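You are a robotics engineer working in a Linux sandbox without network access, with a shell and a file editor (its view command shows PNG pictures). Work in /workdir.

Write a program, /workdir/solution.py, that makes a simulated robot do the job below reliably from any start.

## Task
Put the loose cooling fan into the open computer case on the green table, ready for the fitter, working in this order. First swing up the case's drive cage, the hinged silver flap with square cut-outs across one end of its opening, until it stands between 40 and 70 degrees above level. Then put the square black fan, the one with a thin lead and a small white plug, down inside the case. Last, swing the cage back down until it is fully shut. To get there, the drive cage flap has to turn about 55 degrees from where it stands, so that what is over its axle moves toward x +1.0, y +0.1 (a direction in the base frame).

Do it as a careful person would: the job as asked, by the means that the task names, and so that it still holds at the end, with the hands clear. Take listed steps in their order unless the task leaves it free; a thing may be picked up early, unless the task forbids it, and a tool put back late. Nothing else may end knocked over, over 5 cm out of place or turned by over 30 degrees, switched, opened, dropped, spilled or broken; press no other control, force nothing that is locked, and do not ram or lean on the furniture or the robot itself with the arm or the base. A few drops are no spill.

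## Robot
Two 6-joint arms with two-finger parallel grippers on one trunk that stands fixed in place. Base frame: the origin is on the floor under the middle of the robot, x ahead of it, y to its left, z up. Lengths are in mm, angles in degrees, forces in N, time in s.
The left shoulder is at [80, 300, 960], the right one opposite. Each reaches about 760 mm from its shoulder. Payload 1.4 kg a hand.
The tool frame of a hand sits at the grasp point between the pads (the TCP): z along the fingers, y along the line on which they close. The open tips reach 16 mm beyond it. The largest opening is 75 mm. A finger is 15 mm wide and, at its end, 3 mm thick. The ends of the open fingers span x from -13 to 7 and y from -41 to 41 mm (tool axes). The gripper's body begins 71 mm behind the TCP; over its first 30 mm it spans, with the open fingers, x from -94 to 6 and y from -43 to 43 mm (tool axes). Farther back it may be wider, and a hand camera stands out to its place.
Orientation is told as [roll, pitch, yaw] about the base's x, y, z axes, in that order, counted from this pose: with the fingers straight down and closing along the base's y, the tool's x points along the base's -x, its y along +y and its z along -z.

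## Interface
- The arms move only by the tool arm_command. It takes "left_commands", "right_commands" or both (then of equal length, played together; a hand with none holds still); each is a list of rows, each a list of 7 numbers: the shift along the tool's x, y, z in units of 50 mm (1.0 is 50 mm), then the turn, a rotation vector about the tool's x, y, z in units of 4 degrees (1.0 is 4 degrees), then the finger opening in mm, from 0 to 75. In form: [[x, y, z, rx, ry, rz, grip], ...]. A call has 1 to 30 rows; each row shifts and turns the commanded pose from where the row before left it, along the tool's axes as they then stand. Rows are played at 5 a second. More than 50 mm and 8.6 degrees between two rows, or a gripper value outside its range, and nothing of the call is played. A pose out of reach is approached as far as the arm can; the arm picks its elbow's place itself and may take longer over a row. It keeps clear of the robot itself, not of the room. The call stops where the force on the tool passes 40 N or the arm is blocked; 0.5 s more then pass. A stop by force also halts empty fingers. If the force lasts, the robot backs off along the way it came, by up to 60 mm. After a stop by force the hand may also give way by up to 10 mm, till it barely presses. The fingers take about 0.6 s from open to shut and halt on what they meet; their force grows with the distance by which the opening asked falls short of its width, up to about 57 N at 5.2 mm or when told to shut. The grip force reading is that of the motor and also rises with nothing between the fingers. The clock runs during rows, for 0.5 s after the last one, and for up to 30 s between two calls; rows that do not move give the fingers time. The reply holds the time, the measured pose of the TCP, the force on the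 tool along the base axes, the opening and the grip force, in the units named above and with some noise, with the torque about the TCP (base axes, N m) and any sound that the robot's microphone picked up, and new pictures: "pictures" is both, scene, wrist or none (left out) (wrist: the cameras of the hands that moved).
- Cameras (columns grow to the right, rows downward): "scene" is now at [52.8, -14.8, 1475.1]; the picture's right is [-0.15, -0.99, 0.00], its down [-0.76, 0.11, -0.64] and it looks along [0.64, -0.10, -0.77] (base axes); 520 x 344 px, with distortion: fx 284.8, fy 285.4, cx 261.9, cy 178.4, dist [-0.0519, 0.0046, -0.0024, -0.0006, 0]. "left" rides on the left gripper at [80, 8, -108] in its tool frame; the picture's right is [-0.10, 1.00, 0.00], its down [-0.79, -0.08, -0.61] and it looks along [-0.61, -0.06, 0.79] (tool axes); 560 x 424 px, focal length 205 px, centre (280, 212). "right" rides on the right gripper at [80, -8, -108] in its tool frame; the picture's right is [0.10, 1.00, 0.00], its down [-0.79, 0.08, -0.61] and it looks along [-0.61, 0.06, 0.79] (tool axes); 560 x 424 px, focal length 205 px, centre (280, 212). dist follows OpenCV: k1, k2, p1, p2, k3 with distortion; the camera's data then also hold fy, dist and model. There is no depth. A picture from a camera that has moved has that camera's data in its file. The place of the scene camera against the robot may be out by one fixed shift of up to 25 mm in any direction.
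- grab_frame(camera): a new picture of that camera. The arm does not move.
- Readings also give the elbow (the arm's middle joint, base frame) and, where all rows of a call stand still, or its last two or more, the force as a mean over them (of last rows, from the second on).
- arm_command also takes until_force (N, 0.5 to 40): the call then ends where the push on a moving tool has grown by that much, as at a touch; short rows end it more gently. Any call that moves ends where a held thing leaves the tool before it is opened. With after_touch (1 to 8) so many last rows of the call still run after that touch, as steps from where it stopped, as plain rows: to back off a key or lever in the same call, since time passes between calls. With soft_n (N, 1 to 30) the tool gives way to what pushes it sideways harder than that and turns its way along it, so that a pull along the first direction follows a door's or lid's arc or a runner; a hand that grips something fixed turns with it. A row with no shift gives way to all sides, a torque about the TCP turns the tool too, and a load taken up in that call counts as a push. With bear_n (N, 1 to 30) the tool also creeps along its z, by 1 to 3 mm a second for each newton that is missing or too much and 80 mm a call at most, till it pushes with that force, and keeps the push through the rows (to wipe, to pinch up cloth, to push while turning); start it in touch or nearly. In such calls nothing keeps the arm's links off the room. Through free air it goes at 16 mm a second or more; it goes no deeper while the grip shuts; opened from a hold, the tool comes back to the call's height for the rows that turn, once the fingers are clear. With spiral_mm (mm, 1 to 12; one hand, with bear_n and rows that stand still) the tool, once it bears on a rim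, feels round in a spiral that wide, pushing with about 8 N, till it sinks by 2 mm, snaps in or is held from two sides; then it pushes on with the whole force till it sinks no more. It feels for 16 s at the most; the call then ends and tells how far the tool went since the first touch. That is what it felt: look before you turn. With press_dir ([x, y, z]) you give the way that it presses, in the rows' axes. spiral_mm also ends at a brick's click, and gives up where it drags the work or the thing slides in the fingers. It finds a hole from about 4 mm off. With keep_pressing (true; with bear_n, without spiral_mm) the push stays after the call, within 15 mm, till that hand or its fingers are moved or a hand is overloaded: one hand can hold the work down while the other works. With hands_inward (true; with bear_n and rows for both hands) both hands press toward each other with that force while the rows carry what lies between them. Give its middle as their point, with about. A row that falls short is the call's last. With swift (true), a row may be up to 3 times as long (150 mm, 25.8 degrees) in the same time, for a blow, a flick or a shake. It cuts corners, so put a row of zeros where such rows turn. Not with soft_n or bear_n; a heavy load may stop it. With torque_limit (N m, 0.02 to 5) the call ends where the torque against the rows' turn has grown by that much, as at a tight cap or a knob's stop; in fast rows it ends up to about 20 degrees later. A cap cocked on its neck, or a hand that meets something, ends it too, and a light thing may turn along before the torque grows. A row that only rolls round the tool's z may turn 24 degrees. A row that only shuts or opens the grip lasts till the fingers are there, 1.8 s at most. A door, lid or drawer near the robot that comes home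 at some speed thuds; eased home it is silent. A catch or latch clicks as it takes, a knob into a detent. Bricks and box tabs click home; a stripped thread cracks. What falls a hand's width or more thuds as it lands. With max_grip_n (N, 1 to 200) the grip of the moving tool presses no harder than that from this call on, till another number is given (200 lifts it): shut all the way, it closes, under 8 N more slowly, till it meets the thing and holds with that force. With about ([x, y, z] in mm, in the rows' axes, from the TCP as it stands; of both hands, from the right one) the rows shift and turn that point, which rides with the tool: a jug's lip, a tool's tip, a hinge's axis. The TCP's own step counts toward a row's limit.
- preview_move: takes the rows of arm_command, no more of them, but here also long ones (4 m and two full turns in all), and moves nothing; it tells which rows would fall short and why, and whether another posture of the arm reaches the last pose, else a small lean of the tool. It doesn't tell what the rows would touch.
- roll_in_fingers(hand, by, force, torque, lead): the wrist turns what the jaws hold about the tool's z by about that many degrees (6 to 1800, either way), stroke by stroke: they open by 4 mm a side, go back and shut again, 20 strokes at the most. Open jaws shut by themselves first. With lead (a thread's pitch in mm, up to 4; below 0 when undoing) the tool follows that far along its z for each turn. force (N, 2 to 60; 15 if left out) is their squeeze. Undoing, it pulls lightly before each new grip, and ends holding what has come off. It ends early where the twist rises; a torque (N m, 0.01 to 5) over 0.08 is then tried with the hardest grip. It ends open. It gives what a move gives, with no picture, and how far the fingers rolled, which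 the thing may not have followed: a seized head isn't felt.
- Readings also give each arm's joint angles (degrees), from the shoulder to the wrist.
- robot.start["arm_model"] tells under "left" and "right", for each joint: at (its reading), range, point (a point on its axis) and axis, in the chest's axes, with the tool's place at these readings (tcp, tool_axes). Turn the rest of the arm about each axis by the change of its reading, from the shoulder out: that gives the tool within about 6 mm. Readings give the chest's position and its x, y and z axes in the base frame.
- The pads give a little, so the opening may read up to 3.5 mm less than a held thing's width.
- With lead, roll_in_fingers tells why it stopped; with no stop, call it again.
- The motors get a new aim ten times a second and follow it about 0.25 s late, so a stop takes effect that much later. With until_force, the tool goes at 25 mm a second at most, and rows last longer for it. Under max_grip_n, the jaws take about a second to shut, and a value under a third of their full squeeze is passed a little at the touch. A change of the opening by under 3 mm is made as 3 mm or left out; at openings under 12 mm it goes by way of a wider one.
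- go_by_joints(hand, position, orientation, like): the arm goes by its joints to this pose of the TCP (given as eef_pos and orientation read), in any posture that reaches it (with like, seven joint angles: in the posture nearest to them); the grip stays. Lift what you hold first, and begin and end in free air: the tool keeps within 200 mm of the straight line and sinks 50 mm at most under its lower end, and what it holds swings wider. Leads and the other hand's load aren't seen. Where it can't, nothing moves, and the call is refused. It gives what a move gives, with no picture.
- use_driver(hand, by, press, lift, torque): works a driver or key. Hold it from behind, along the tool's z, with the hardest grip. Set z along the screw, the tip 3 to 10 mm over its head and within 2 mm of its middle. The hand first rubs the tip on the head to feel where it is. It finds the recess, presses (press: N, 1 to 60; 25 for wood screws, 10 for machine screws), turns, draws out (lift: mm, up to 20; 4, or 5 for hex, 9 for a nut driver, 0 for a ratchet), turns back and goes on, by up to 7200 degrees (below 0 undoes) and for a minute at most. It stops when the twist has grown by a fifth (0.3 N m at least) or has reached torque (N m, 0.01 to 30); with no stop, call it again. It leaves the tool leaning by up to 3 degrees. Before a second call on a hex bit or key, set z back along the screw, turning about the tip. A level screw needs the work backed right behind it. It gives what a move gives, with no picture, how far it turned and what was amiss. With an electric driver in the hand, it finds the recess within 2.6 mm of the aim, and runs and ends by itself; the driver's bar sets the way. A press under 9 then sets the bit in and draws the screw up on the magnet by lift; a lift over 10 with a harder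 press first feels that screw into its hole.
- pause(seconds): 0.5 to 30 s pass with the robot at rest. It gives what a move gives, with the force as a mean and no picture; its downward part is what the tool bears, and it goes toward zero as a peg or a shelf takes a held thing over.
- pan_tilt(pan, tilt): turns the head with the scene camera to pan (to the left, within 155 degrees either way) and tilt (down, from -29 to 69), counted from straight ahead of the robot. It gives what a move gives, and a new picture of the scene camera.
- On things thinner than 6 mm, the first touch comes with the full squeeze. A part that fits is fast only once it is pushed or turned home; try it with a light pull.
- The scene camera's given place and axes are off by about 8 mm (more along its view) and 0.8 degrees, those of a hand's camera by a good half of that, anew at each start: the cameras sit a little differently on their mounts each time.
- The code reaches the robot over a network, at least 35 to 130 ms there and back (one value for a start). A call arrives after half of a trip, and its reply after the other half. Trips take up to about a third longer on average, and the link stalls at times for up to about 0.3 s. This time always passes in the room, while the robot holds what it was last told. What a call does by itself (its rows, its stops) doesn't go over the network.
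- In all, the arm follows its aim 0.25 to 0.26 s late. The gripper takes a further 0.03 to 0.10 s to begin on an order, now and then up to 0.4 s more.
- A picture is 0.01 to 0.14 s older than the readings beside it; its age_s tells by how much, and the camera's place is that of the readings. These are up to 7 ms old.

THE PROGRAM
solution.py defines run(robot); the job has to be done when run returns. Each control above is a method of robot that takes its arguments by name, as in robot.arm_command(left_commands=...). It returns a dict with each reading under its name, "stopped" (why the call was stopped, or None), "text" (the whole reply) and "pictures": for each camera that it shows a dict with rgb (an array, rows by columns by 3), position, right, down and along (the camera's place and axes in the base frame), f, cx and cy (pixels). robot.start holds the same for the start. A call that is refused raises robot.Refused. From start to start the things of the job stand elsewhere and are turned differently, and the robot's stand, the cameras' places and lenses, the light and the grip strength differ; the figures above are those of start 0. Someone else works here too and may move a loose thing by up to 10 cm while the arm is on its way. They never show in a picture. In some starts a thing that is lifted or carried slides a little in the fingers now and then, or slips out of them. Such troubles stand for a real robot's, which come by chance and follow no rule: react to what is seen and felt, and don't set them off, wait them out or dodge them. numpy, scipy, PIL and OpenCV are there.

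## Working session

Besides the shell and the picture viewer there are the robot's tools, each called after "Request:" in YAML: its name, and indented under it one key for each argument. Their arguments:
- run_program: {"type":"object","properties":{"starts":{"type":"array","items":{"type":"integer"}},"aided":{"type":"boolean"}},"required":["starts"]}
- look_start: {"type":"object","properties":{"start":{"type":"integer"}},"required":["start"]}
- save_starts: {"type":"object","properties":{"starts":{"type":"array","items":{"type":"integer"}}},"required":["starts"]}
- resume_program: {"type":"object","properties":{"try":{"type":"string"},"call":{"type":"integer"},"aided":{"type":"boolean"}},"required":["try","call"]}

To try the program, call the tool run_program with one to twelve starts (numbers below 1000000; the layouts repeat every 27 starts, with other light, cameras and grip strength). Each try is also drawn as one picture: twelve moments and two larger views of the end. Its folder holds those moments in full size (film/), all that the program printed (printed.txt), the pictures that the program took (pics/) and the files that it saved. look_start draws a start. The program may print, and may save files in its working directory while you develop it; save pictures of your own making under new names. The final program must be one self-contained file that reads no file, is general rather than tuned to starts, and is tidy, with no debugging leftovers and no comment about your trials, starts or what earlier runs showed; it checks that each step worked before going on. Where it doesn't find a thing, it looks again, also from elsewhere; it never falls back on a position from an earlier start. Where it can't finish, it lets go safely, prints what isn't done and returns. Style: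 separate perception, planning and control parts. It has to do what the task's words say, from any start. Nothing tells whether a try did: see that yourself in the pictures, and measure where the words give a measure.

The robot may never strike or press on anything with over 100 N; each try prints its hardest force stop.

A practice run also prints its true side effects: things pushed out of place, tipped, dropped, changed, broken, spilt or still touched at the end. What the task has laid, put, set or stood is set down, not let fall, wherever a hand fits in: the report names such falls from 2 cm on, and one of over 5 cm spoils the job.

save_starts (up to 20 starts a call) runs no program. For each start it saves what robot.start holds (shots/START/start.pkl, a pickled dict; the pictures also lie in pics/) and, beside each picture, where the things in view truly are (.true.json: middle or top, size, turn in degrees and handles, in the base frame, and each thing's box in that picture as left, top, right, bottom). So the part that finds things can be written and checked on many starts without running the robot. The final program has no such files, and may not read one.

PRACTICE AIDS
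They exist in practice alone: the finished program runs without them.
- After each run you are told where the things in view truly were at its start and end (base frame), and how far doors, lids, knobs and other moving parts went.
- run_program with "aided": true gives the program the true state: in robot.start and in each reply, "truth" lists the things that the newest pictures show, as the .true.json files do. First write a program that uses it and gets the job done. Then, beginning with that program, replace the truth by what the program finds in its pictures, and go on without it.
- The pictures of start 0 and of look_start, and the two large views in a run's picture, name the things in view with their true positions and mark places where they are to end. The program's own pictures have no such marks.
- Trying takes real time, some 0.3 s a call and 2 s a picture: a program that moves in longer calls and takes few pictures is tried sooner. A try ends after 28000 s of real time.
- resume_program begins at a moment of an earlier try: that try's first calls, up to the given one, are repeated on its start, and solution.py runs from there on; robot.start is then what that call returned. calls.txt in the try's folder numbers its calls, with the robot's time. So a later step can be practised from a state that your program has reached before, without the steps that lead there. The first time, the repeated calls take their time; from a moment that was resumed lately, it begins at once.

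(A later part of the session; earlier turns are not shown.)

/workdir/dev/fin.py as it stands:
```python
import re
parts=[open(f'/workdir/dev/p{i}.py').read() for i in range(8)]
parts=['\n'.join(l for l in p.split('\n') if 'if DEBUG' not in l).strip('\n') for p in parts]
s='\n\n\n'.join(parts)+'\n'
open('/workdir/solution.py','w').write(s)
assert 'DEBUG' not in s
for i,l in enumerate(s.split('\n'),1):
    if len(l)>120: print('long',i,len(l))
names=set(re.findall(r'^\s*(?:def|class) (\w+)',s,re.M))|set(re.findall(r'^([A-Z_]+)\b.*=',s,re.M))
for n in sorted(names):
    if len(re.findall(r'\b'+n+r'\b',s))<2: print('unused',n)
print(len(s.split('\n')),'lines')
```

```bash
cd /workdir/runs; for r in 061_start141 061_start114; do echo "== $r"; sed -n '/^holds/,$p' $r/log.txt | grep "^hold \|case fit\|trim\|^way in [0-9]* [0-9]\|^down\|^out\|HELD\|STOP\|change\|thud" | sed 's/  */ /g' | cut -c1-125 | awk '/^out/{print; skip=1; next} /^hold|^standing/{skip=0} !skip'; done
```

```text
== 061_start141
 case fit 5 0.62 395
 trim [0.8 2.8 1.7] [549.6 314.6 791.4][ 0. 0. -6.6]
hold (25, 38, 90) [59. 64. 69. 72. 76. 79.]
 case fit 12 0.0 0
way in 420 72 fan [-50. -67. 417.] t116 true [-44. -55. 405.] t65 z[352. 459.] to [-101. -119. 69.]
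 case fit 13 0.0 0
way in 360 71 fan [-47. -67. 361.] t116 true [-43. -54. 348.] t65 z[295. 401.] to [-101. -119. 69.]
 case fit 14 0.54 88
way in 300 70 fan [-61. -67. 290.] t112 true [-56. -60. 277.] t70 z[220. 335.] to [-101. -119. 69.]
 case fit 15 0.6 177
 trim [-1.9 3.2 3.1] [544.2 307.4 798.4][-0. 0. -6.6]
way in 240 71 fan [-70. -94. 239.] t107 true [-71. -95. 236.] t74 z[178. 293.] to [-101. -125. 65.]
 carry 249.1 [ -96. -120. 70.] err [ 5. 3. 31.] lag 60 w 24.6 HELD
down 0 6 fan [ -96. -120. 70.] t93 true [ -95. -133. 77.] t86 z[ 31. 123.]
out true [398.0, 186.0, 816.0] y171.0 t4 z[20. 51.] plug [474.0, 262.0, 857.0]
== 061_start114
 case fit 5 0.77 390
 trim [0.7 2.9 1.3] [548.5 314.5 792.6][-0. -0. -6.6]
hold (25, 38, 90) [ 64. 65. 70. 70. 77. 3352.]
 case fit 12 0.0 0
way in 420 73 fan [-51. -67. 419.] t116 true [-45. -54. 404.] t114 z[350. 459.] to [-103. -120. 68.]
 case fit 13 0.0 0
way in 360 72 fan [-49. -68. 362.] t117 true [-46. -54. 347.] t114 z[293. 401.] to [-103. -120. 68.]
 case fit 14 0.79 80
way in 300 72 fan [-48. -67. 292.] t114 true [-45. -58. 278.] t111 z[221. 335.] to [-103. -120. 68.]
 case fit 15 0.78 189
 trim [-1.7 3.2 2.8] [544.8 306.7 799.5][ 0. -0. -6.6]
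way in 240 71 fan [-57. -92. 230.] t106 true [-59. -96. 224.] t105 z[167. 282.] to [ -98. -124. 65.]
 carry 241.9 [ -95. -120. 69.] err [ 3. 2. 29.] lag 59 w 25.0 HELD
down 0 4 fan [ -95. -120. 69.] t93 true [ -95. -136. 75.] t94 z[ 30. 121.]
out true [402.0, 193.0, 826.0] y-9.0 t165 z[23. 68.]
```

```bash
cd /workdir; python3 dev/fin.py; wc solution.py; awk 'length>120' solution.py | head; diff solution.py dev/final_056.py
```

```text
unused __add__
1557 lines
 1556  8951 71827 solution.py
455c455
< GOOD_FIT, FAIR_FIT = 0.6, 0.5
---
> GOOD_FIT = 0.6
1191d1190
< WAY_IN_SPOT = frame((-70, -110, RIM_HEIGHT))
1203c1202
<         self.hold, self.bearings, self.trail, self.last_spots, self.tries = None, None, [], [], 0
---
>         self.hold, self.trail, self.last_spots, self.tries = None, [], [], 0
1238c1237
<     def sight_case(self, hand, angle, shift, least=GOOD_FIT):
---
>     def sight_case(self, hand, angle, shift):
1242c1241
<         if fit.share < least or fit.shown < 100:
---
>         if fit.share < GOOD_FIT or fit.shown < 70:
1263,1270d1261
<     def take_bearings(self):
<         """Notes the case's place and the right hand's trim as that hand, still empty, finds them over the case."""
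<         hand = self.right
<         pose, cost = plan_peek(hand.arm, self.case @ WAY_IN_SPOT, self.solids)
<         if cost < UNFIT and hand.travel(pose, self.solids) and self.sight_case(hand, self.angle, 18, FAIR_FIT):
<             self.bearings = self.case, hand.arm.trim
<         self.park(hand)
< 
1352c1343
<         return fit.pose if fit.share > FAIR_FIT and fit.shown > 60 else None
---
>         return fit.pose if fit.share > 0.5 and fit.shown > 60 else None
1437,1439d1427
<         if self.bearings:
<             self.case, trim = self.bearings
<             hand.set_trim(trim)
1446c1434
<         hand, sighted, way = self.right, self.bearings is not None, []
---
>         hand, sighted, way = self.right, False, []
1450,1451c1438
<             if self.sight_case(hand, self.angle, 12, FAIR_FIT if sighted else GOOD_FIT):
<                 sighted = True
---
>             sighted = bool(self.sight_case(hand, self.angle, 12)) or sighted
1517d1503
<         self.take_bearings()
```

Request:
run_program:
  starts: [142,143,144,145,146,147,148,149,150,151,152,153]

```text
start 142: the program ran to its end; ended at 353 s after 173 calls; force stops 0; side effects: none; picture: runs/062_start142/film.png
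truly, at the start (base frame, mm): drive cage flap middle [775.0, 61.0, 932.0], turned to -0.0 degrees (shut 0.0, open 95.0); case fan middle [565.0, -172.0, 792.0], turned -61.0 degrees; computer case middle [685.0, 82.0, 860.0], turned -90.0 degrees; power supply fan rotor middle [519.0, 204.0, 883.0], turned to 0.0 degrees (shut 0.0, open 360.0); fan lead middle [514.0, -234.0, 781.0]; kitchen scale tare button middle [544.0, 365.0, 799.0], slid to -0.0 (shut 0.0, open 2.0); fan plug middle [570.0, -304.0, 783.0], turned 180.0 degrees; fan rotor middle [565.0, -172.0, 794.0], turned to -0.0 degrees (shut 0.0, open 360.0); kitchen scale middle [630.0, 420.0, 789.0], turned -90.0 degrees; card slot cover middle [512.0, -28.0, 841.0], turned -90.0 degrees; processor fan rotor middle [614.0, 61.0, 844.0], turned to -0.0 degrees (shut 0.0, open 360.0); low-profile memory module middle [687.0, 62.0, 805.0], turned -90.0 degrees; dust brush middle [777.0, -410.0, 786.0], turned -180.0 degrees; pass stamp middle [780.0, -230.0, 815.0], turned -100.0 degrees; top grey drawer cabinet drawer middle [628.0, -430.0, 537.0], slid to 0.0 (shut 0.0, open 315.0)
truly, at the end (base frame, mm): drive cage flap middle [775.0, 61.0, 932.0], turned to -0.0 degrees (shut 0.0, open 95.0); case fan middle [589.0, -55.0, 834.0], turned -87.0 degrees; computer case middle [685.0, 81.0, 860.0], turned -90.0 degrees; power supply fan rotor middle [519.0, 203.0, 883.0], turned to 0.0 degrees (shut 0.0, open 360.0); kitchen scale middle [630.0, 420.0, 789.0], turned -90.0 degrees
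truly, parts that move: drive cage flap turns from 0 (shut) to 95 (open) degrees: -0 at the start, -0 to 51.6 on the way, -0 at the end; power supply fan rotor turns from 0 (shut) to 360 (open) degrees: 0 at the start, 0 to 0 on the way, 0 at the end; kitchen scale tare button slides from 0 (shut) to 2 (open) mm: -0 at the start, -0 to -0 on the way, -0 at the end; fan rotor turns from 0 (shut) to 360 (open) degrees: -0 at the start, -84.3 to 15.5 on the way, -70.7 at the end; processor fan rotor turns from 0 (shut) to 360 (open) degrees: -0 at the start, -0 to -0 on the way, -0 at the end; top grey drawer cabinet drawer slides from 0 (shut) to 315 (open) mm: 0 at the start, 0 to 0 on the way, 0 at the end; top blue drawer cabinet drawer slides from 0 (shut) to 315 (open) mm: 0 at the start, 0 to 0 on the way, 0 at the end; second blue drawer cabinet drawer slides from 0 (shut) to 315 (open) mm: 0 at the start, 0 to 0 on the way, 0 at the end

start 143: the program ran to its end; ended at 406 s after 207 calls; force stops 0; side effects: none; picture: runs/062_start143/film.png
truly, at the start (base frame, mm): drive cage flap middle [768.0, 17.0, 932.0], turned to -0.0 degrees (shut 0.0, open 95.0); case fan middle [556.0, -230.0, 792.0], turned 118.0 degrees; computer case middle [678.0, 35.0, 860.0], turned -89.0 degrees; kitchen scale tare button middle [544.0, 315.0, 799.0], slid to -0.0 (shut 0.0, open 2.0); power supply fan rotor middle [510.0, 155.0, 883.0], turned to 0.0 degrees (shut 0.0, open 360.0); fan rotor middle [556.0, -230.0, 794.0], turned to 0.0 degrees (shut 0.0, open 360.0); fan plug middle [570.0, -354.0, 783.0], turned -180.0 degrees; fan lead middle [614.0, -270.0, 781.0]; card slot cover middle [507.0, -77.0, 841.0], turned -89.0 degrees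; kitchen scale middle [630.0, 370.0, 789.0], turned -90.0 degrees; processor fan rotor middle [607.0, 14.0, 844.0], turned to -0.0 degrees (shut 0.0, open 360.0); pass stamp middle [780.0, -280.0, 815.0], turned -100.0 degrees; low-profile memory module middle [680.0, 15.0, 805.0], turned -89.0 degrees; dust brush middle [777.0, -460.0, 786.0], turned -180.0 degrees; top blue drawer cabinet drawer middle [628.0, -140.0, 537.0], slid to 0.0 (shut 0.0, open 315.0)
truly, at the end (base frame, mm): drive cage flap middle [768.0, 17.0, 932.0], turned to -0.0 degrees (shut 0.0, open 95.0); case fan middle [574.0, -50.0, 841.0], turned 91.0 degrees; computer case middle [678.0, 35.0, 860.0], turned -89.0 degrees; kitchen scale tare button middle [544.0, 315.0, 799.0], slid to -0.0 (shut 0.0, open 2.0); power supply fan rotor middle [510.0, 155.0, 883.0], turned to 0.0 degrees (shut 0.0, open 360.0); card slot cover middle [507.0, -77.0, 841.0], turned -89.0 degrees; kitchen scale middle [630.0, 370.0, 789.0], turned -90.0 degrees
truly, parts that move: drive cage flap turns from 0 (shut) to 95 (open) degrees: -0 at the start, -0 to 51.5 on the way, -0 at the end; kitchen scale tare button slides from 0 (shut) to 2 (open) mm: -0 at the start, -0 to -0 on the way, -0 at the end; power supply fan rotor turns from 0 (shut) to 360 (open) degrees: 0 at the start, 0 to 0 on the way, 0 at the end; fan rotor turns from 0 (shut) to 360 (open) degrees: 0 at the start, -82.8 to 15.8 on the way, -2.4 at the end; processor fan rotor turns from 0 (shut) to 360 (open) degrees: -0 at the start, -0 to -0 on the way, -0 at the end; top blue drawer cabinet drawer slides from 0 (shut) to 315 (open) mm: 0 at the start, 0 to 0 on the way, 0 at the end; top grey drawer cabinet drawer slides from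 0 (shut) to 315 (open) mm: 0 at the start, 0 to 0 on the way, 0 at the end; second blue drawer cabinet drawer slides from 0 (shut) to 315 (open) mm: 0 at the start, 0 to 0 on the way, 0 at the end

start 144: the program ran to its end; ended at 349 s after 172 calls; force stops 0; side effects: none; picture: runs/062_start144/film.png
truly, at the start (base frame, mm): drive cage flap middle [725.0, 61.0, 932.0], turned to -0.0 degrees (shut 0.0, open 95.0); case fan middle [583.0, -299.0, 792.0], turned 7.0 degrees; computer case middle [635.0, 82.0, 860.0], turned -90.0 degrees; fan plug middle [520.0, -304.0, 783.0], turned -180.0 degrees; fan lead middle [538.0, -329.0, 782.0]; power supply fan rotor middle [469.0, 204.0, 883.0], turned to 0.0 degrees (shut 0.0, open 360.0); fan rotor middle [583.0, -299.0, 794.0], turned to -0.0 degrees (shut 0.0, open 360.0); kitchen scale tare button middle [494.0, 365.0, 799.0], slid to -0.0 (shut 0.0, open 2.0); card slot cover middle [462.0, -28.0, 841.0], turned -90.0 degrees; kitchen scale middle [580.0, 420.0, 789.0], turned -90.0 degrees; pass stamp middle [730.0, -230.0, 815.0], turned -100.0 degrees; dust brush middle [727.0, -410.0, 786.0], turned -180.0 degrees; processor fan rotor middle [564.0, 61.0, 844.0], turned to -0.0 degrees (shut 0.0, open 360.0); top grey drawer cabinet drawer middle [578.0, -430.0, 537.0], slid to 0.0 (shut 0.0, open 315.0); low-profile memory module middle [637.0, 62.0, 805.0], turned -90.0 degrees; graphics card middle [742.0, -542.0, 787.0], turned -180.0 degrees
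truly, at the end (base frame, mm): drive cage flap middle [725.0, 61.0, 932.0], turned to -0.0 degrees (shut 0.0, open 95.0); case fan middle [537.0, 2.0, 838.0], turned -2.0 degrees; computer case middle [635.0, 82.0, 860.0], turned -90.0 degrees; power supply fan rotor middle [469.0, 204.0, 883.0], turned to 0.0 degrees (shut 0.0, open 360.0); kitchen scale middle [580.0, 420.0, 789.0], turned -90.0 degrees; dust brush middle [727.0, -410.0, 786.0], turned -180.0 degrees
truly, parts that move: drive cage flap turns from 0 (shut) to 95 (open) degrees: -0 at the start, -0 to 56.9 on the way, -0 at the end; power supply fan rotor turns from 0 (shut) to 360 (open) degrees: 0 at the start, 0 to 0 on the way, 0 at the end; fan rotor turns from 0 (shut) to 360 (open) degrees: -0 at the start, -70.2 to 11.3 on the way, -70.1 at the end; kitchen scale tare button slides from 0 (shut) to 2 (open) mm: -0 at the start, -0 to -0 on the way, -0 at the end; processor fan rotor turns from 0 (shut) to 360 (open) degrees: -0 at the start, -0 to -0 on the way, -0 at the end; top grey drawer cabinet drawer slides from 0 (shut) to 315 (open) mm: 0 at the start, 0 to 0 on the way, 0 at the end; top blue drawer cabinet drawer slides from 0 (shut) to 315 (open) mm: 0 at the start, 0 to 0 on the way, 0 at the end; second grey drawer cabinet drawer slides from 0 (shut) to 315 (open) mm: 0 at the start, 0 to 0 on the way, 0 at the end

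start 145: the program ran to its end; ended at 354 s after 168 calls; force stops 0; side effects: none; picture: runs/062_start145/film.png
truly, at the start (base frame, mm): drive cage flap middle [775.0, 61.0, 932.0], turned to -0.0 degrees (shut 0.0, open 95.0); case fan middle [562.0, -203.0, 792.0], turned -123.0 degrees; computer case middle [685.0, 82.0, 860.0], turned -90.0 degrees; power supply fan rotor middle [519.0, 204.0, 883.0], turned to 0.0 degrees (shut 0.0, open 360.0); kitchen scale tare button middle [544.0, 365.0, 799.0], slid to -0.0 (shut 0.0, open 2.0); fan lead middle [540.0, -212.0, 793.0]; fan plug middle [570.0, -303.0, 782.0], turned -180.0 degrees; fan rotor middle [562.0, -203.0, 794.0], turned to 0.0 degrees (shut 0.0, open 360.0); kitchen scale middle [630.0, 420.0, 789.0], turned -90.0 degrees; card slot cover middle [512.0, -28.0, 841.0], turned -90.0 degrees; processor fan rotor middle [614.0, 61.0, 844.0], turned to -0.0 degrees (shut 0.0, open 360.0); low-profile memory module middle [687.0, 62.0, 805.0], turned -90.0 degrees; dust brush middle [777.0, -410.0, 786.0], turned -180.0 degrees; pass stamp middle [780.0, -230.0, 815.0], turned -100.0 degrees; top grey drawer cabinet drawer middle [628.0, -430.0, 537.0], slid to 0.0 (shut 0.0, open 315.0)
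truly, at the end (base frame, mm): drive cage flap middle [775.0, 61.0, 932.0], turned to -0.0 degrees (shut 0.0, open 95.0); case fan middle [581.0, -57.0, 830.0], turned -176.0 degrees; computer case middle [685.0, 81.0, 860.0], turned -90.0 degrees; kitchen scale tare button middle [544.0, 365.0, 799.0], slid to -0.0 (shut 0.0, open 2.0); power supply fan rotor middle [519.0, 203.0, 883.0], turned to 0.0 degrees (shut 0.0, open 360.0); kitchen scale middle [630.0, 420.0, 789.0], turned -90.0 degrees
truly, parts that move: drive cage flap turns from 0 (shut) to 95 (open) degrees: -0 at the start, -0 to 50.4 on the way, -0 at the end; power supply fan rotor turns from 0 (shut) to 360 (open) degrees: 0 at the start, 0 to 0 on the way, 0 at the end; kitchen scale tare button slides from 0 (shut) to 2 (open) mm: -0 at the start, -0 to -0 on the way, -0 at the end; fan rotor turns from 0 (shut) to 360 (open) degrees: 0 at the start, -12 to 0 on the way, -11.5 at the end; processor fan rotor turns from 0 (shut) to 360 (open) degrees: -0 at the start, -0 to -0 on the way, -0 at the end; top grey drawer cabinet drawer slides from 0 (shut) to 315 (open) mm: 0 at the start, 0 to 0 on the way, 0 at the end; top blue drawer cabinet drawer slides from 0 (shut) to 315 (open) mm: 0 at the start, 0 to 0 on the way, 0 at the end; second blue drawer cabinet drawer slides from 0 (shut) to 315 (open) mm: 0 at the start, 0 to 0 on the way, 0 at the end

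start 146: the program ran to its end; ended at 367 s after 173 calls; force stops 0; side effects: none; picture: runs/062_start146/film.png
truly, at the start (base frame, mm): drive cage flap middle [775.0, 61.0, 932.0], turned to -0.0 degrees (shut 0.0, open 95.0); case fan middle [667.0, -295.0, 792.0], turned -168.0 degrees; computer case middle [685.0, 82.0, 860.0], turned -90.0 degrees; power supply fan rotor middle [519.0, 204.0, 883.0], turned to 0.0 degrees (shut 0.0, open 360.0); kitchen scale tare button middle [544.0, 365.0, 799.0], slid to -0.0 (shut 0.0, open 2.0); fan plug middle [570.0, -304.0, 783.0], turned 180.0 degrees; fan lead middle [621.0, -233.0, 781.0]; kitchen scale middle [630.0, 420.0, 789.0], turned -90.0 degrees; fan rotor middle [667.0, -295.0, 794.0], turned to 0.0 degrees (shut 0.0, open 360.0); card slot cover middle [512.0, -28.0, 841.0], turned -90.0 degrees; processor fan rotor middle [614.0, 61.0, 844.0], turned to -0.0 degrees (shut 0.0, open 360.0); low-profile memory module middle [687.0, 62.0, 805.0], turned -90.0 degrees; pass stamp middle [780.0, -230.0, 815.0], turned -100.0 degrees; dust brush middle [777.0, -410.0, 786.0], turned -180.0 degrees; top grey drawer cabinet drawer middle [628.0, -430.0, 537.0], slid to 0.0 (shut 0.0, open 315.0)
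truly, at the end (base frame, mm): drive cage flap middle [775.0, 61.0, 932.0], turned to -0.0 degrees (shut 0.0, open 95.0); case fan middle [582.0, -57.0, 831.0], turned -176.0 degrees; computer case middle [685.0, 82.0, 860.0], turned -90.0 degrees; kitchen scale tare button middle [544.0, 365.0, 799.0], slid to -0.0 (shut 0.0, open 2.0); power supply fan rotor middle [519.0, 204.0, 883.0], turned to 0.0 degrees (shut 0.0, open 360.0); kitchen scale middle [630.0, 420.0, 789.0], turned -90.0 degrees
truly, parts that move: drive cage flap turns from 0 (shut) to 95 (open) degrees: -0 at the start, -0 to 60 on the way, -0 at the end; power supply fan rotor turns from 0 (shut) to 360 (open) degrees: 0 at the start, 0 to 0 on the way, 0 at the end; kitchen scale tare button slides from 0 (shut) to 2 (open) mm: -0 at the start, -0 to -0 on the way, -0 at the end; fan rotor turns from 0 (shut) to 360 (open) degrees: 0 at the start, -11.3 to 33.9 on the way, -9 at the end; processor fan rotor turns from 0 (shut) to 360 (open) degrees: -0 at the start, -0 to -0 on the way, 0 at the end; top grey drawer cabinet drawer slides from 0 (shut) to 315 (open) mm: 0 at the start, 0 to 0 on the way, 0 at the end; top blue drawer cabinet drawer slides from 0 (shut) to 315 (open) mm: 0 at the start, 0 to 0 on the way, 0 at the end; second blue drawer cabinet drawer slides from 0 (shut) to 315 (open) mm: 0 at the start, 0 to 0 on the way, 0 at the end

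start 147: the program ran to its end; ended at 359 s after 174 calls; force stops 0; side effects: none; picture: runs/062_start147/film.png
truly, at the start (base frame, mm): drive cage flap middle [742.0, 105.0, 932.0], turned to -0.0 degrees (shut 0.0, open 95.0); case fan middle [670.0, -184.0, 792.0], turned -55.0 degrees; computer case middle [654.0, 133.0, 860.0], turned -95.0 degrees; power supply fan rotor middle [499.0, 269.0, 883.0], turned to 0.0 degrees (shut 0.0, open 360.0); fan plug middle [570.0, -254.0, 783.0], turned -180.0 degrees; fan lead middle [562.0, -193.0, 782.0]; card slot cover middle [472.0, 39.0, 841.0], turned -95.0 degrees; fan rotor middle [670.0, -184.0, 794.0], turned to 0.0 degrees (shut 0.0, open 360.0); processor fan rotor middle [582.0, 119.0, 844.0], turned to -0.0 degrees (shut 0.0, open 360.0); kitchen scale middle [630.0, 470.0, 789.0], turned -90.0 degrees; dust brush middle [777.0, -360.0, 786.0], turned -180.0 degrees; low-profile memory module middle [654.0, 113.0, 805.0], turned -95.0 degrees; pass stamp middle [780.0, -180.0, 815.0], turned -100.0 degrees; top grey drawer cabinet drawer middle [628.0, -380.0, 537.0], slid to 0.0 (shut 0.0, open 315.0)
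truly, at the end (base frame, mm): drive cage flap middle [742.0, 105.0, 932.0], turned to -0.0 degrees (shut 0.0, open 95.0); case fan middle [550.0, 60.0, 839.0], turned -95.0 degrees; computer case middle [654.0, 133.0, 860.0], turned -95.0 degrees; power supply fan rotor middle [499.0, 269.0, 883.0], turned to 0.0 degrees (shut 0.0, open 360.0); kitchen scale middle [630.0, 470.0, 789.0], turned -90.0 degrees
truly, parts that move: drive cage flap turns from 0 (shut) to 95 (open) degrees: -0 at the start, -0 to 56.1 on the way, -0 at the end; power supply fan rotor turns from 0 (shut) to 360 (open) degrees: 0 at the start, 0 to 0 on the way, 0 at the end; fan rotor turns from 0 (shut) to 360 (open) degrees: 0 at the start, -9.2 to 23.4 on the way, 22.8 at the end; processor fan rotor turns from 0 (shut) to 360 (open) degrees: -0 at the start, -0 to -0 on the way, -0 at the end; top grey drawer cabinet drawer slides from 0 (shut) to 315 (open) mm: 0 at the start, 0 to 0 on the way, 0 at the end; kitchen scale tare button slides from 0 (shut) to 2 (open) mm: -0 at the start, -0 to -0 on the way, -0 at the end; top blue drawer cabinet drawer slides from 0 (shut) to 315 (open) mm: 0 at the start, 0 to 0 on the way, 0 at the end; second blue drawer cabinet drawer slides from 0 (shut) to 315 (open) mm: 0 at the start, 0 to 0 on the way, 0 at the end

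start 148: the program ran to its end; ended at 348 s after 174 calls; force stops 0; side effects: none; picture: runs/062_start148/film.png
truly, at the start (base frame, mm): drive cage flap middle [720.0, 144.0, 932.0], turned to -0.0 degrees (shut 0.0, open 95.0); case fan middle [600.0, -128.0, 792.0], turned -122.0 degrees; computer case middle [628.0, 153.0, 860.0], turned -83.0 degrees; power supply fan rotor middle [447.0, 252.0, 883.0], turned to 0.0 degrees (shut 0.0, open 360.0); fan plug middle [570.0, -204.0, 783.0], turned 180.0 degrees; fan lead middle [541.0, -123.0, 781.0]; fan rotor middle [600.0, -128.0, 794.0], turned to -0.0 degrees (shut 0.0, open 360.0); processor fan rotor middle [560.0, 123.0, 844.0], turned to -0.0 degrees (shut 0.0, open 360.0); card slot cover middle [470.0, 22.0, 841.0], turned -83.0 degrees; low-profile memory module middle [632.0, 133.0, 805.0], turned -83.0 degrees; dust brush middle [777.0, -310.0, 786.0], turned -180.0 degrees; kitchen scale middle [630.0, 520.0, 789.0], turned -90.0 degrees; top grey drawer cabinet drawer middle [628.0, -330.0, 537.0], slid to 0.0 (shut 0.0, open 315.0); pass stamp middle [780.0, -130.0, 815.0], turned -100.0 degrees; graphics card middle [792.0, -442.0, 787.0], turned -180.0 degrees
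truly, at the end (base frame, mm): drive cage flap middle [720.0, 144.0, 932.0], turned to -0.0 degrees (shut 0.0, open 95.0); case fan middle [534.0, 56.0, 841.0], turned -177.0 degrees; computer case middle [628.0, 153.0, 860.0], turned -83.0 degrees; power supply fan rotor middle [447.0, 252.0, 883.0], turned to 0.0 degrees (shut 0.0, open 360.0); kitchen scale tare button middle [544.0, 465.0, 799.0], slid to -0.0 (shut 0.0, open 2.0); kitchen scale middle [630.0, 520.0, 789.0], turned -90.0 degrees
truly, parts that move: drive cage flap turns from 0 (shut) to 95 (open) degrees: -0 at the start, -0 to 52.7 on the way, -0 at the end; power supply fan rotor turns from 0 (shut) to 360 (open) degrees: 0 at the start, 0 to 0 on the way, 0 at the end; fan rotor turns from 0 (shut) to 360 (open) degrees: -0 at the start, -13.5 to 11.7 on the way, 8.1 at the end; processor fan rotor turns from 0 (shut) to 360 (open) degrees: -0 at the start, -0 to -0 on the way, 0 at the end; top grey drawer cabinet drawer slides from 0 (shut) to 315 (open) mm: 0 at the start, 0 to 0 on the way, 0 at the end; kitchen scale tare button slides from 0 (shut) to 2 (open) mm: -0 at the start, -0 to -0 on the way, -0 at the end; top blue drawer cabinet drawer slides from 0 (shut) to 315 (open) mm: 0 at the start, 0 to 0 on the way, 0 at the end; second blue drawer cabinet drawer slides from 0 (shut) to 315 (open) mm: 0 at the start, 0 to 0 on the way, 0 at the end

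start 149: the program ran to its end; ended at 475 s after 237 calls; force stops 0; side effects: none; picture: runs/062_start149/film.png
truly, at the start (base frame, mm): drive cage flap middle [725.0, 11.0, 932.0], turned to -0.0 degrees (shut 0.0, open 95.0); case fan middle [494.0, -224.0, 792.0], turned 27.0 degrees; computer case middle [635.0, 32.0, 860.0], turned -90.0 degrees; kitchen scale tare button middle [494.0, 315.0, 799.0], slid to -0.0 (shut 0.0, open 2.0); fan lead middle [511.0, -306.0, 812.0]; fan rotor middle [494.0, -224.0, 794.0], turned to -0.0 degrees (shut 0.0, open 360.0); power supply fan rotor middle [469.0, 154.0, 883.0], turned to 0.0 degrees (shut 0.0, open 360.0); kitchen scale middle [580.0, 370.0, 789.0], turned -90.0 degrees; card slot cover middle [462.0, -78.0, 841.0], turned -90.0 degrees; processor fan rotor middle [564.0, 11.0, 844.0], turned to -0.0 degrees (shut 0.0, open 360.0); pass stamp middle [730.0, -280.0, 815.0], turned -100.0 degrees; low-profile memory module middle [637.0, 12.0, 805.0], turned -90.0 degrees; top blue drawer cabinet drawer middle [578.0, -140.0, 537.0], slid to 0.0 (shut 0.0, open 315.0); top grey drawer cabinet drawer middle [578.0, -480.0, 537.0], slid to 0.0 (shut 0.0, open 315.0)
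truly, at the end (base frame, mm): drive cage flap middle [725.0, 11.0, 932.0], turned to -0.0 degrees (shut 0.0, open 95.0); case fan middle [535.0, -50.0, 839.0], turned 90.0 degrees; computer case middle [635.0, 31.0, 860.0], turned -90.0 degrees; power supply fan rotor middle [469.0, 154.0, 883.0], turned to 0.0 degrees (shut 0.0, open 360.0); kitchen scale middle [580.0, 370.0, 789.0], turned -90.0 degrees; dust brush middle [727.0, -460.0, 786.0], turned -180.0 degrees; card slot cover middle [462.0, -78.0, 841.0], turned -90.0 degrees
truly, parts that move: drive cage flap turns from 0 (shut) to 95 (open) degrees: -0 at the start, -0 to 54 on the way, -0 at the end; kitchen scale tare button slides from 0 (shut) to 2 (open) mm: -0 at the start, -0 to -0 on the way, -0 at the end; fan rotor turns from 0 (shut) to 360 (open) degrees: -0 at the start, -19.7 to 44.6 on the way, 37.2 at the end; power supply fan rotor turns from 0 (shut) to 360 (open) degrees: 0 at the start, 0 to 0 on the way, 0 at the end; processor fan rotor turns from 0 (shut) to 360 (open) degrees: -0 at the start, -0 to -0 on the way, 0 at the end; top blue drawer cabinet drawer slides from 0 (shut) to 315 (open) mm: 0 at the start, 0 to 0 on the way, 0 at the end; top grey drawer cabinet drawer slides from 0 (shut) to 315 (open) mm: 0 at the start, 0 to 0 on the way, 0 at the end; second blue drawer cabinet drawer slides from 0 (shut) to 315 (open) mm: 0 at the start, 0 to 0 on the way, 0 at the end

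start 150: the program ran to its end; ended at 365 s after 172 calls; force stops 0; side effects: none; picture: runs/062_start150/film.png
truly, at the start (base frame, mm): drive cage flap middle [725.0, 61.0, 932.0], turned to -0.0 degrees (shut 0.0, open 95.0); case fan middle [490.0, -212.0, 792.0], turned 120.0 degrees; computer case middle [635.0, 82.0, 860.0], turned -90.0 degrees; fan rotor middle [490.0, -212.0, 794.0], turned to 0.0 degrees (shut 0.0, open 360.0); fan plug middle [520.0, -304.0, 783.0], turned -180.0 degrees; power supply fan rotor middle [469.0, 204.0, 883.0], turned to 0.0 degrees (shut 0.0, open 360.0); fan lead middle [551.0, -233.0, 781.0]; kitchen scale tare button middle [494.0, 365.0, 799.0], slid to -0.0 (shut 0.0, open 2.0); card slot cover middle [462.0, -28.0, 841.0], turned -90.0 degrees; kitchen scale middle [580.0, 420.0, 789.0], turned -90.0 degrees; pass stamp middle [730.0, -230.0, 815.0], turned -100.0 degrees; dust brush middle [727.0, -410.0, 786.0], turned -180.0 degrees; processor fan rotor middle [564.0, 61.0, 844.0], turned to -0.0 degrees (shut 0.0, open 360.0); top grey drawer cabinet drawer middle [578.0, -430.0, 537.0], slid to 0.0 (shut 0.0, open 315.0); low-profile memory module middle [637.0, 62.0, 805.0], turned -90.0 degrees; graphics card middle [742.0, -542.0, 787.0], turned -180.0 degrees
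truly, at the end (base frame, mm): drive cage flap middle [725.0, 61.0, 932.0], turned to -0.0 degrees (shut 0.0, open 95.0); case fan middle [525.0, -27.0, 843.0], turned -138.0 degrees; computer case middle [635.0, 81.0, 860.0], turned -90.0 degrees; power supply fan rotor middle [469.0, 204.0, 883.0], turned to 0.0 degrees (shut 0.0, open 360.0); kitchen scale middle [580.0, 420.0, 789.0], turned -90.0 degrees; dust brush middle [727.0, -410.0, 786.0], turned -180.0 degrees
truly, parts that move: drive cage flap turns from 0 (shut) to 95 (open) degrees: -0 at the start, -0 to 56.6 on the way, -0 at the end; fan rotor turns from 0 (shut) to 360 (open) degrees: 0 at the start, -14.9 to 95.6 on the way, 95 at the end; power supply fan rotor turns from 0 (shut) to 360 (open) degrees: 0 at the start, 0 to 0 on the way, 0 at the end; kitchen scale tare button slides from 0 (shut) to 2 (open) mm: -0 at the start, -0 to -0 on the way, -0 at the end; processor fan rotor turns from 0 (shut) to 360 (open) degrees: -0 at the start, -0 to -0 on the way, 0 at the end; top grey drawer cabinet drawer slides from 0 (shut) to 315 (open) mm: 0 at the start, 0 to 0 on the way, 0 at the end; top blue drawer cabinet drawer slides from 0 (shut) to 315 (open) mm: 0 at the start, 0 to 0 on the way, 0 at the end; second blue drawer cabinet drawer slides from 0 (shut) to 315 (open) mm: 0 at the start, 0 to 0 on the way, 0 at the end

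start 151: the program ran to its end; ended at 365 s after 172 calls; force stops 0; side effects: none; picture: runs/062_start151/film.png
truly, at the start (base frame, mm): drive cage flap middle [734.0, 122.0, 932.0], turned to -0.0 degrees (shut 0.0, open 95.0); case fan middle [518.0, -163.0, 794.0], turned -137.0 degrees; computer case middle [645.0, 146.0, 860.0], turned -92.0 degrees; power supply fan rotor middle [483.0, 273.0, 883.0], turned to 0.0 degrees (shut 0.0, open 360.0); fan lead middle [510.0, -179.0, 783.0]; fan rotor middle [518.0, -163.0, 796.0], turned to -0.0 degrees (shut 0.0, open 360.0); fan plug middle [569.0, -254.0, 782.0], turned -178.0 degrees; card slot cover middle [468.0, 42.0, 841.0], turned -92.0 degrees; processor fan rotor middle [573.0, 128.0, 844.0], turned to -0.0 degrees (shut 0.0, open 360.0); kitchen scale middle [630.0, 470.0, 789.0], turned -90.0 degrees; dust brush middle [777.0, -360.0, 786.0], turned -180.0 degrees; low-profile memory module middle [646.0, 126.0, 805.0], turned -92.0 degrees; pass stamp middle [780.0, -180.0, 815.0], turned -100.0 degrees; top grey drawer cabinet drawer middle [628.0, -380.0, 537.0], slid to 0.0 (shut 0.0, open 315.0); graphics card middle [792.0, -492.0, 787.0], turned -180.0 degrees
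truly, at the end (base frame, mm): drive cage flap middle [734.0, 122.0, 932.0], turned to -0.0 degrees (shut 0.0, open 95.0); case fan middle [541.0, 41.0, 843.0], turned -177.0 degrees; computer case middle [645.0, 146.0, 860.0], turned -92.0 degrees; power supply fan rotor middle [483.0, 273.0, 883.0], turned to 0.0 degrees (shut 0.0, open 360.0); kitchen scale middle [630.0, 470.0, 789.0], turned -90.0 degrees
truly, parts that move: drive cage flap turns from 0 (shut) to 95 (open) degrees: -0 at the start, -0 to 55.9 on the way, -0 at the end; power supply fan rotor turns from 0 (shut) to 360 (open) degrees: 0 at the start, 0 to 0 on the way, 0 at the end; fan rotor turns from 0 (shut) to 360 (open) degrees: -0 at the start, -15.9 to 14.3 on the way, 14.3 at the end; processor fan rotor turns from 0 (shut) to 360 (open) degrees: -0 at the start, -0 to -0 on the way, 0 at the end; top grey drawer cabinet drawer slides from 0 (shut) to 315 (open) mm: 0 at the start, 0 to 0 on the way, 0 at the end; kitchen scale tare button slides from 0 (shut) to 2 (open) mm: -0 at the start, -0 to -0 on the way, -0 at the end; top blue drawer cabinet drawer slides from 0 (shut) to 315 (open) mm: 0 at the start, 0 to 0 on the way, 0 at the end; second blue drawer cabinet drawer slides from 0 (shut) to 315 (open) mm: 0 at the start, 0 to 0 on the way, 0 at the end

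start 152: the program ran to its end; ended at 414 s after 211 calls; force stops 0; side effects: none; picture: runs/062_start152/film.png
truly, at the start (base frame, mm): drive cage flap middle [622.0, 278.0, 932.0], turned to -0.0 degrees (shut 0.0, open 95.0); case fan middle [586.0, -117.0, 794.0], turned 92.0 degrees; computer case middle [534.0, 305.0, 860.0], turned -94.0 degrees; processor fan rotor middle [462.0, 290.0, 844.0], turned to -0.0 degrees (shut 0.0, open 360.0); card slot cover middle [353.0, 209.0, 841.0], turned -94.0 degrees; power supply fan rotor middle [378.0, 439.0, 883.0], turned to 0.0 degrees (shut 0.0, open 360.0); low-profile memory module middle [535.0, 285.0, 805.0], turned -94.0 degrees; fan plug middle [471.0, -105.0, 783.0], turned 171.0 degrees; fan lead middle [551.0, -140.0, 785.0]; fan rotor middle [586.0, -117.0, 795.0], turned to 0.0 degrees (shut 0.0, open 360.0); dust brush middle [677.0, -210.0, 786.0], turned -180.0 degrees; graphics card middle [692.0, -342.0, 787.0], turned -180.0 degrees; kitchen scale middle [530.0, 620.0, 789.0], turned -90.0 degrees; top grey drawer cabinet drawer middle [528.0, -230.0, 537.0], slid to 0.0 (shut 0.0, open 315.0); pass stamp middle [680.0, -30.0, 815.0], turned -100.0 degrees; top blue drawer cabinet drawer middle [528.0, 110.0, 537.0], slid to 0.0 (shut 0.0, open 315.0)
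truly, at the end (base frame, mm): drive cage flap middle [622.0, 278.0, 932.0], turned to -0.0 degrees (shut 0.0, open 95.0); case fan middle [386.0, 188.0, 826.0], turned 173.0 degrees; computer case middle [534.0, 305.0, 860.0], turned -94.0 degrees; processor fan rotor middle [462.0, 290.0, 844.0], turned to -0.0 degrees (shut 0.0, open 360.0); card slot cover middle [353.0, 209.0, 841.0], turned -94.0 degrees; fan rotor middle [386.0, 187.0, 827.0], turned to 20.0 degrees (shut 0.0, open 360.0); fan plug middle [422.0, 224.0, 798.0], turned 117.0 degrees; kitchen scale middle [530.0, 620.0, 789.0], turned -90.0 degrees; fan lead middle [424.0, 190.0, 810.0]; low-profile memory module middle [535.0, 285.0, 805.0], turned -94.0 degrees; graphics card middle [692.0, -342.0, 787.0], turned -180.0 degrees
truly, parts that move: drive cage flap turns from 0 (shut) to 95 (open) degrees: -0 at the start, -0 to 57.3 on the way, -0 at the end; processor fan rotor turns from 0 (shut) to 360 (open) degrees: -0 at the start, -0 to -0 on the way, -0 at the end; power supply fan rotor turns from 0 (shut) to 360 (open) degrees: 0 at the start, 0 to 0 on the way, 0 at the end; fan rotor turns from 0 (shut) to 360 (open) degrees: 0 at the start, -18.9 to 20 on the way, 20 at the end; top grey drawer cabinet drawer slides from 0 (shut) to 315 (open) mm: 0 at the start, 0 to 0 on the way, 0 at the end; top blue drawer cabinet drawer slides from 0 (shut) to 315 (open) mm: 0 at the start, 0 to 0 on the way, 0 at the end; kitchen scale tare button slides from 0 (shut) to 2 (open) mm: -0 at the start, -0 to -0 on the way, -0 at the end

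start 153: the program ran to its end; ended at 358 s after 173 calls; force stops 0; side effects: none; picture: runs/062_start153/film.png
truly, at the start (base frame, mm): drive cage flap middle [775.0, 111.0, 932.0], turned to -0.0 degrees (shut 0.0, open 95.0); case fan middle [676.0, -173.0, 792.0], turned -58.0 degrees; computer case middle [685.0, 132.0, 860.0], turned -90.0 degrees; power supply fan rotor middle [519.0, 254.0, 883.0], turned to 0.0 degrees (shut 0.0, open 360.0); fan plug middle [570.0, -254.0, 783.0], turned 180.0 degrees; fan lead middle [564.0, -187.0, 782.0]; processor fan rotor middle [614.0, 111.0, 844.0], turned to -0.0 degrees (shut 0.0, open 360.0); card slot cover middle [512.0, 22.0, 841.0], turned -90.0 degrees; kitchen scale middle [630.0, 470.0, 789.0], turned -90.0 degrees; fan rotor middle [676.0, -173.0, 794.0], turned to 0.0 degrees (shut 0.0, open 360.0); low-profile memory module middle [687.0, 112.0, 805.0], turned -90.0 degrees; dust brush middle [777.0, -360.0, 786.0], turned -180.0 degrees; pass stamp middle [780.0, -180.0, 815.0], turned -100.0 degrees; top grey drawer cabinet drawer middle [628.0, -380.0, 537.0], slid to 0.0 (shut 0.0, open 315.0); graphics card middle [792.0, -492.0, 787.0], turned -180.0 degrees
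truly, at the end (base frame, mm): drive cage flap middle [775.0, 111.0, 932.0], turned to -0.0 degrees (shut 0.0, open 95.0); case fan middle [592.0, -7.0, 832.0], turned 90.0 degrees; computer case middle [685.0, 132.0, 860.0], turned -90.0 degrees; power supply fan rotor middle [519.0, 254.0, 883.0], turned to 0.0 degrees (shut 0.0, open 360.0); kitchen scale middle [630.0, 470.0, 789.0], turned -90.0 degrees
truly, parts that move: drive cage flap turns from 0 (shut) to 95 (open) degrees: -0 at the start, -0 to 52.4 on the way, -0 at the end; power supply fan rotor turns from 0 (shut) to 360 (open) degrees: 0 at the start, 0 to 0 on the way, 0 at the end; processor fan rotor turns from 0 (shut) to 360 (open) degrees: -0 at the start, -0 to -0 on the way, 0 at the end; fan rotor turns from 0 (shut) to 360 (open) degrees: 0 at the start, -12.5 to 0 on the way, -10.7 at the end; top grey drawer cabinet drawer slides from 0 (shut) to 315 (open) mm: 0 at the start, 0 to 0 on the way, 0 at the end; kitchen scale tare button slides from 0 (shut) to 2 (open) mm: -0 at the start, -0 to -0 on the way, -0 at the end; top blue drawer cabinet drawer slides from 0 (shut) to 315 (open) mm: 0 at the start, 0 to 0 on the way, 0 at the end; second blue drawer cabinet drawer slides from 0 (shut) to 315 (open) mm: 0 at the start, 0 to 0 on the way, 0 at the end
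```

```bash
cd /workdir; for d in runs/062_start*; do echo "$d: printed=[$(cat $d/printed.txt | head -c 300)]"; ls $d/pics | grep png | sed 's/^[0-9]*//; s/_left.png/L/; s/_right.png/R/; s/_scene.png/S/' | tr '\n' ' '; echo; done
```

```text
runs/062_start142: printed=[]
L R S L R S L L L R S R R R R R R R R L L L 
runs/062_start143: printed=[]
L R S L R S L L L R S R R R S R R R R R R R R L L L 
runs/062_start144: printed=[]
L R S L R S L L L R S R R R R R R R R L L L 
runs/062_start145: printed=[]
L R S L R R S L L L R S R R R R R R R R L L L 
runs/062_start146: printed=[]
L R S L L R R S L L L R S R R R R R R R R L L L 
runs/062_start147: printed=[]
L R S L L R S L L L R S R R R R R R R R L L L 
runs/062_start148: printed=[]
L R S L L R S L L L R S R R R R R R R R L L L 
runs/062_start149: printed=[]
L R S L R R S L L L R S R R R S R R R S R R R R R R R R L L L 
runs/062_start150: printed=[]
L R S L R R S L L L R S R R R R R R R R L L L 
runs/062_start151: printed=[]
L R S L L R S L L L R S R R R R R R R R L L L 
runs/062_start152: printed=[]
L R S L L R S L L L R S R R R S R R R R R R R R L L L 
runs/062_start153: printed=[]
L R S L L R S L L L R S R R R R R R R R L L L 
```

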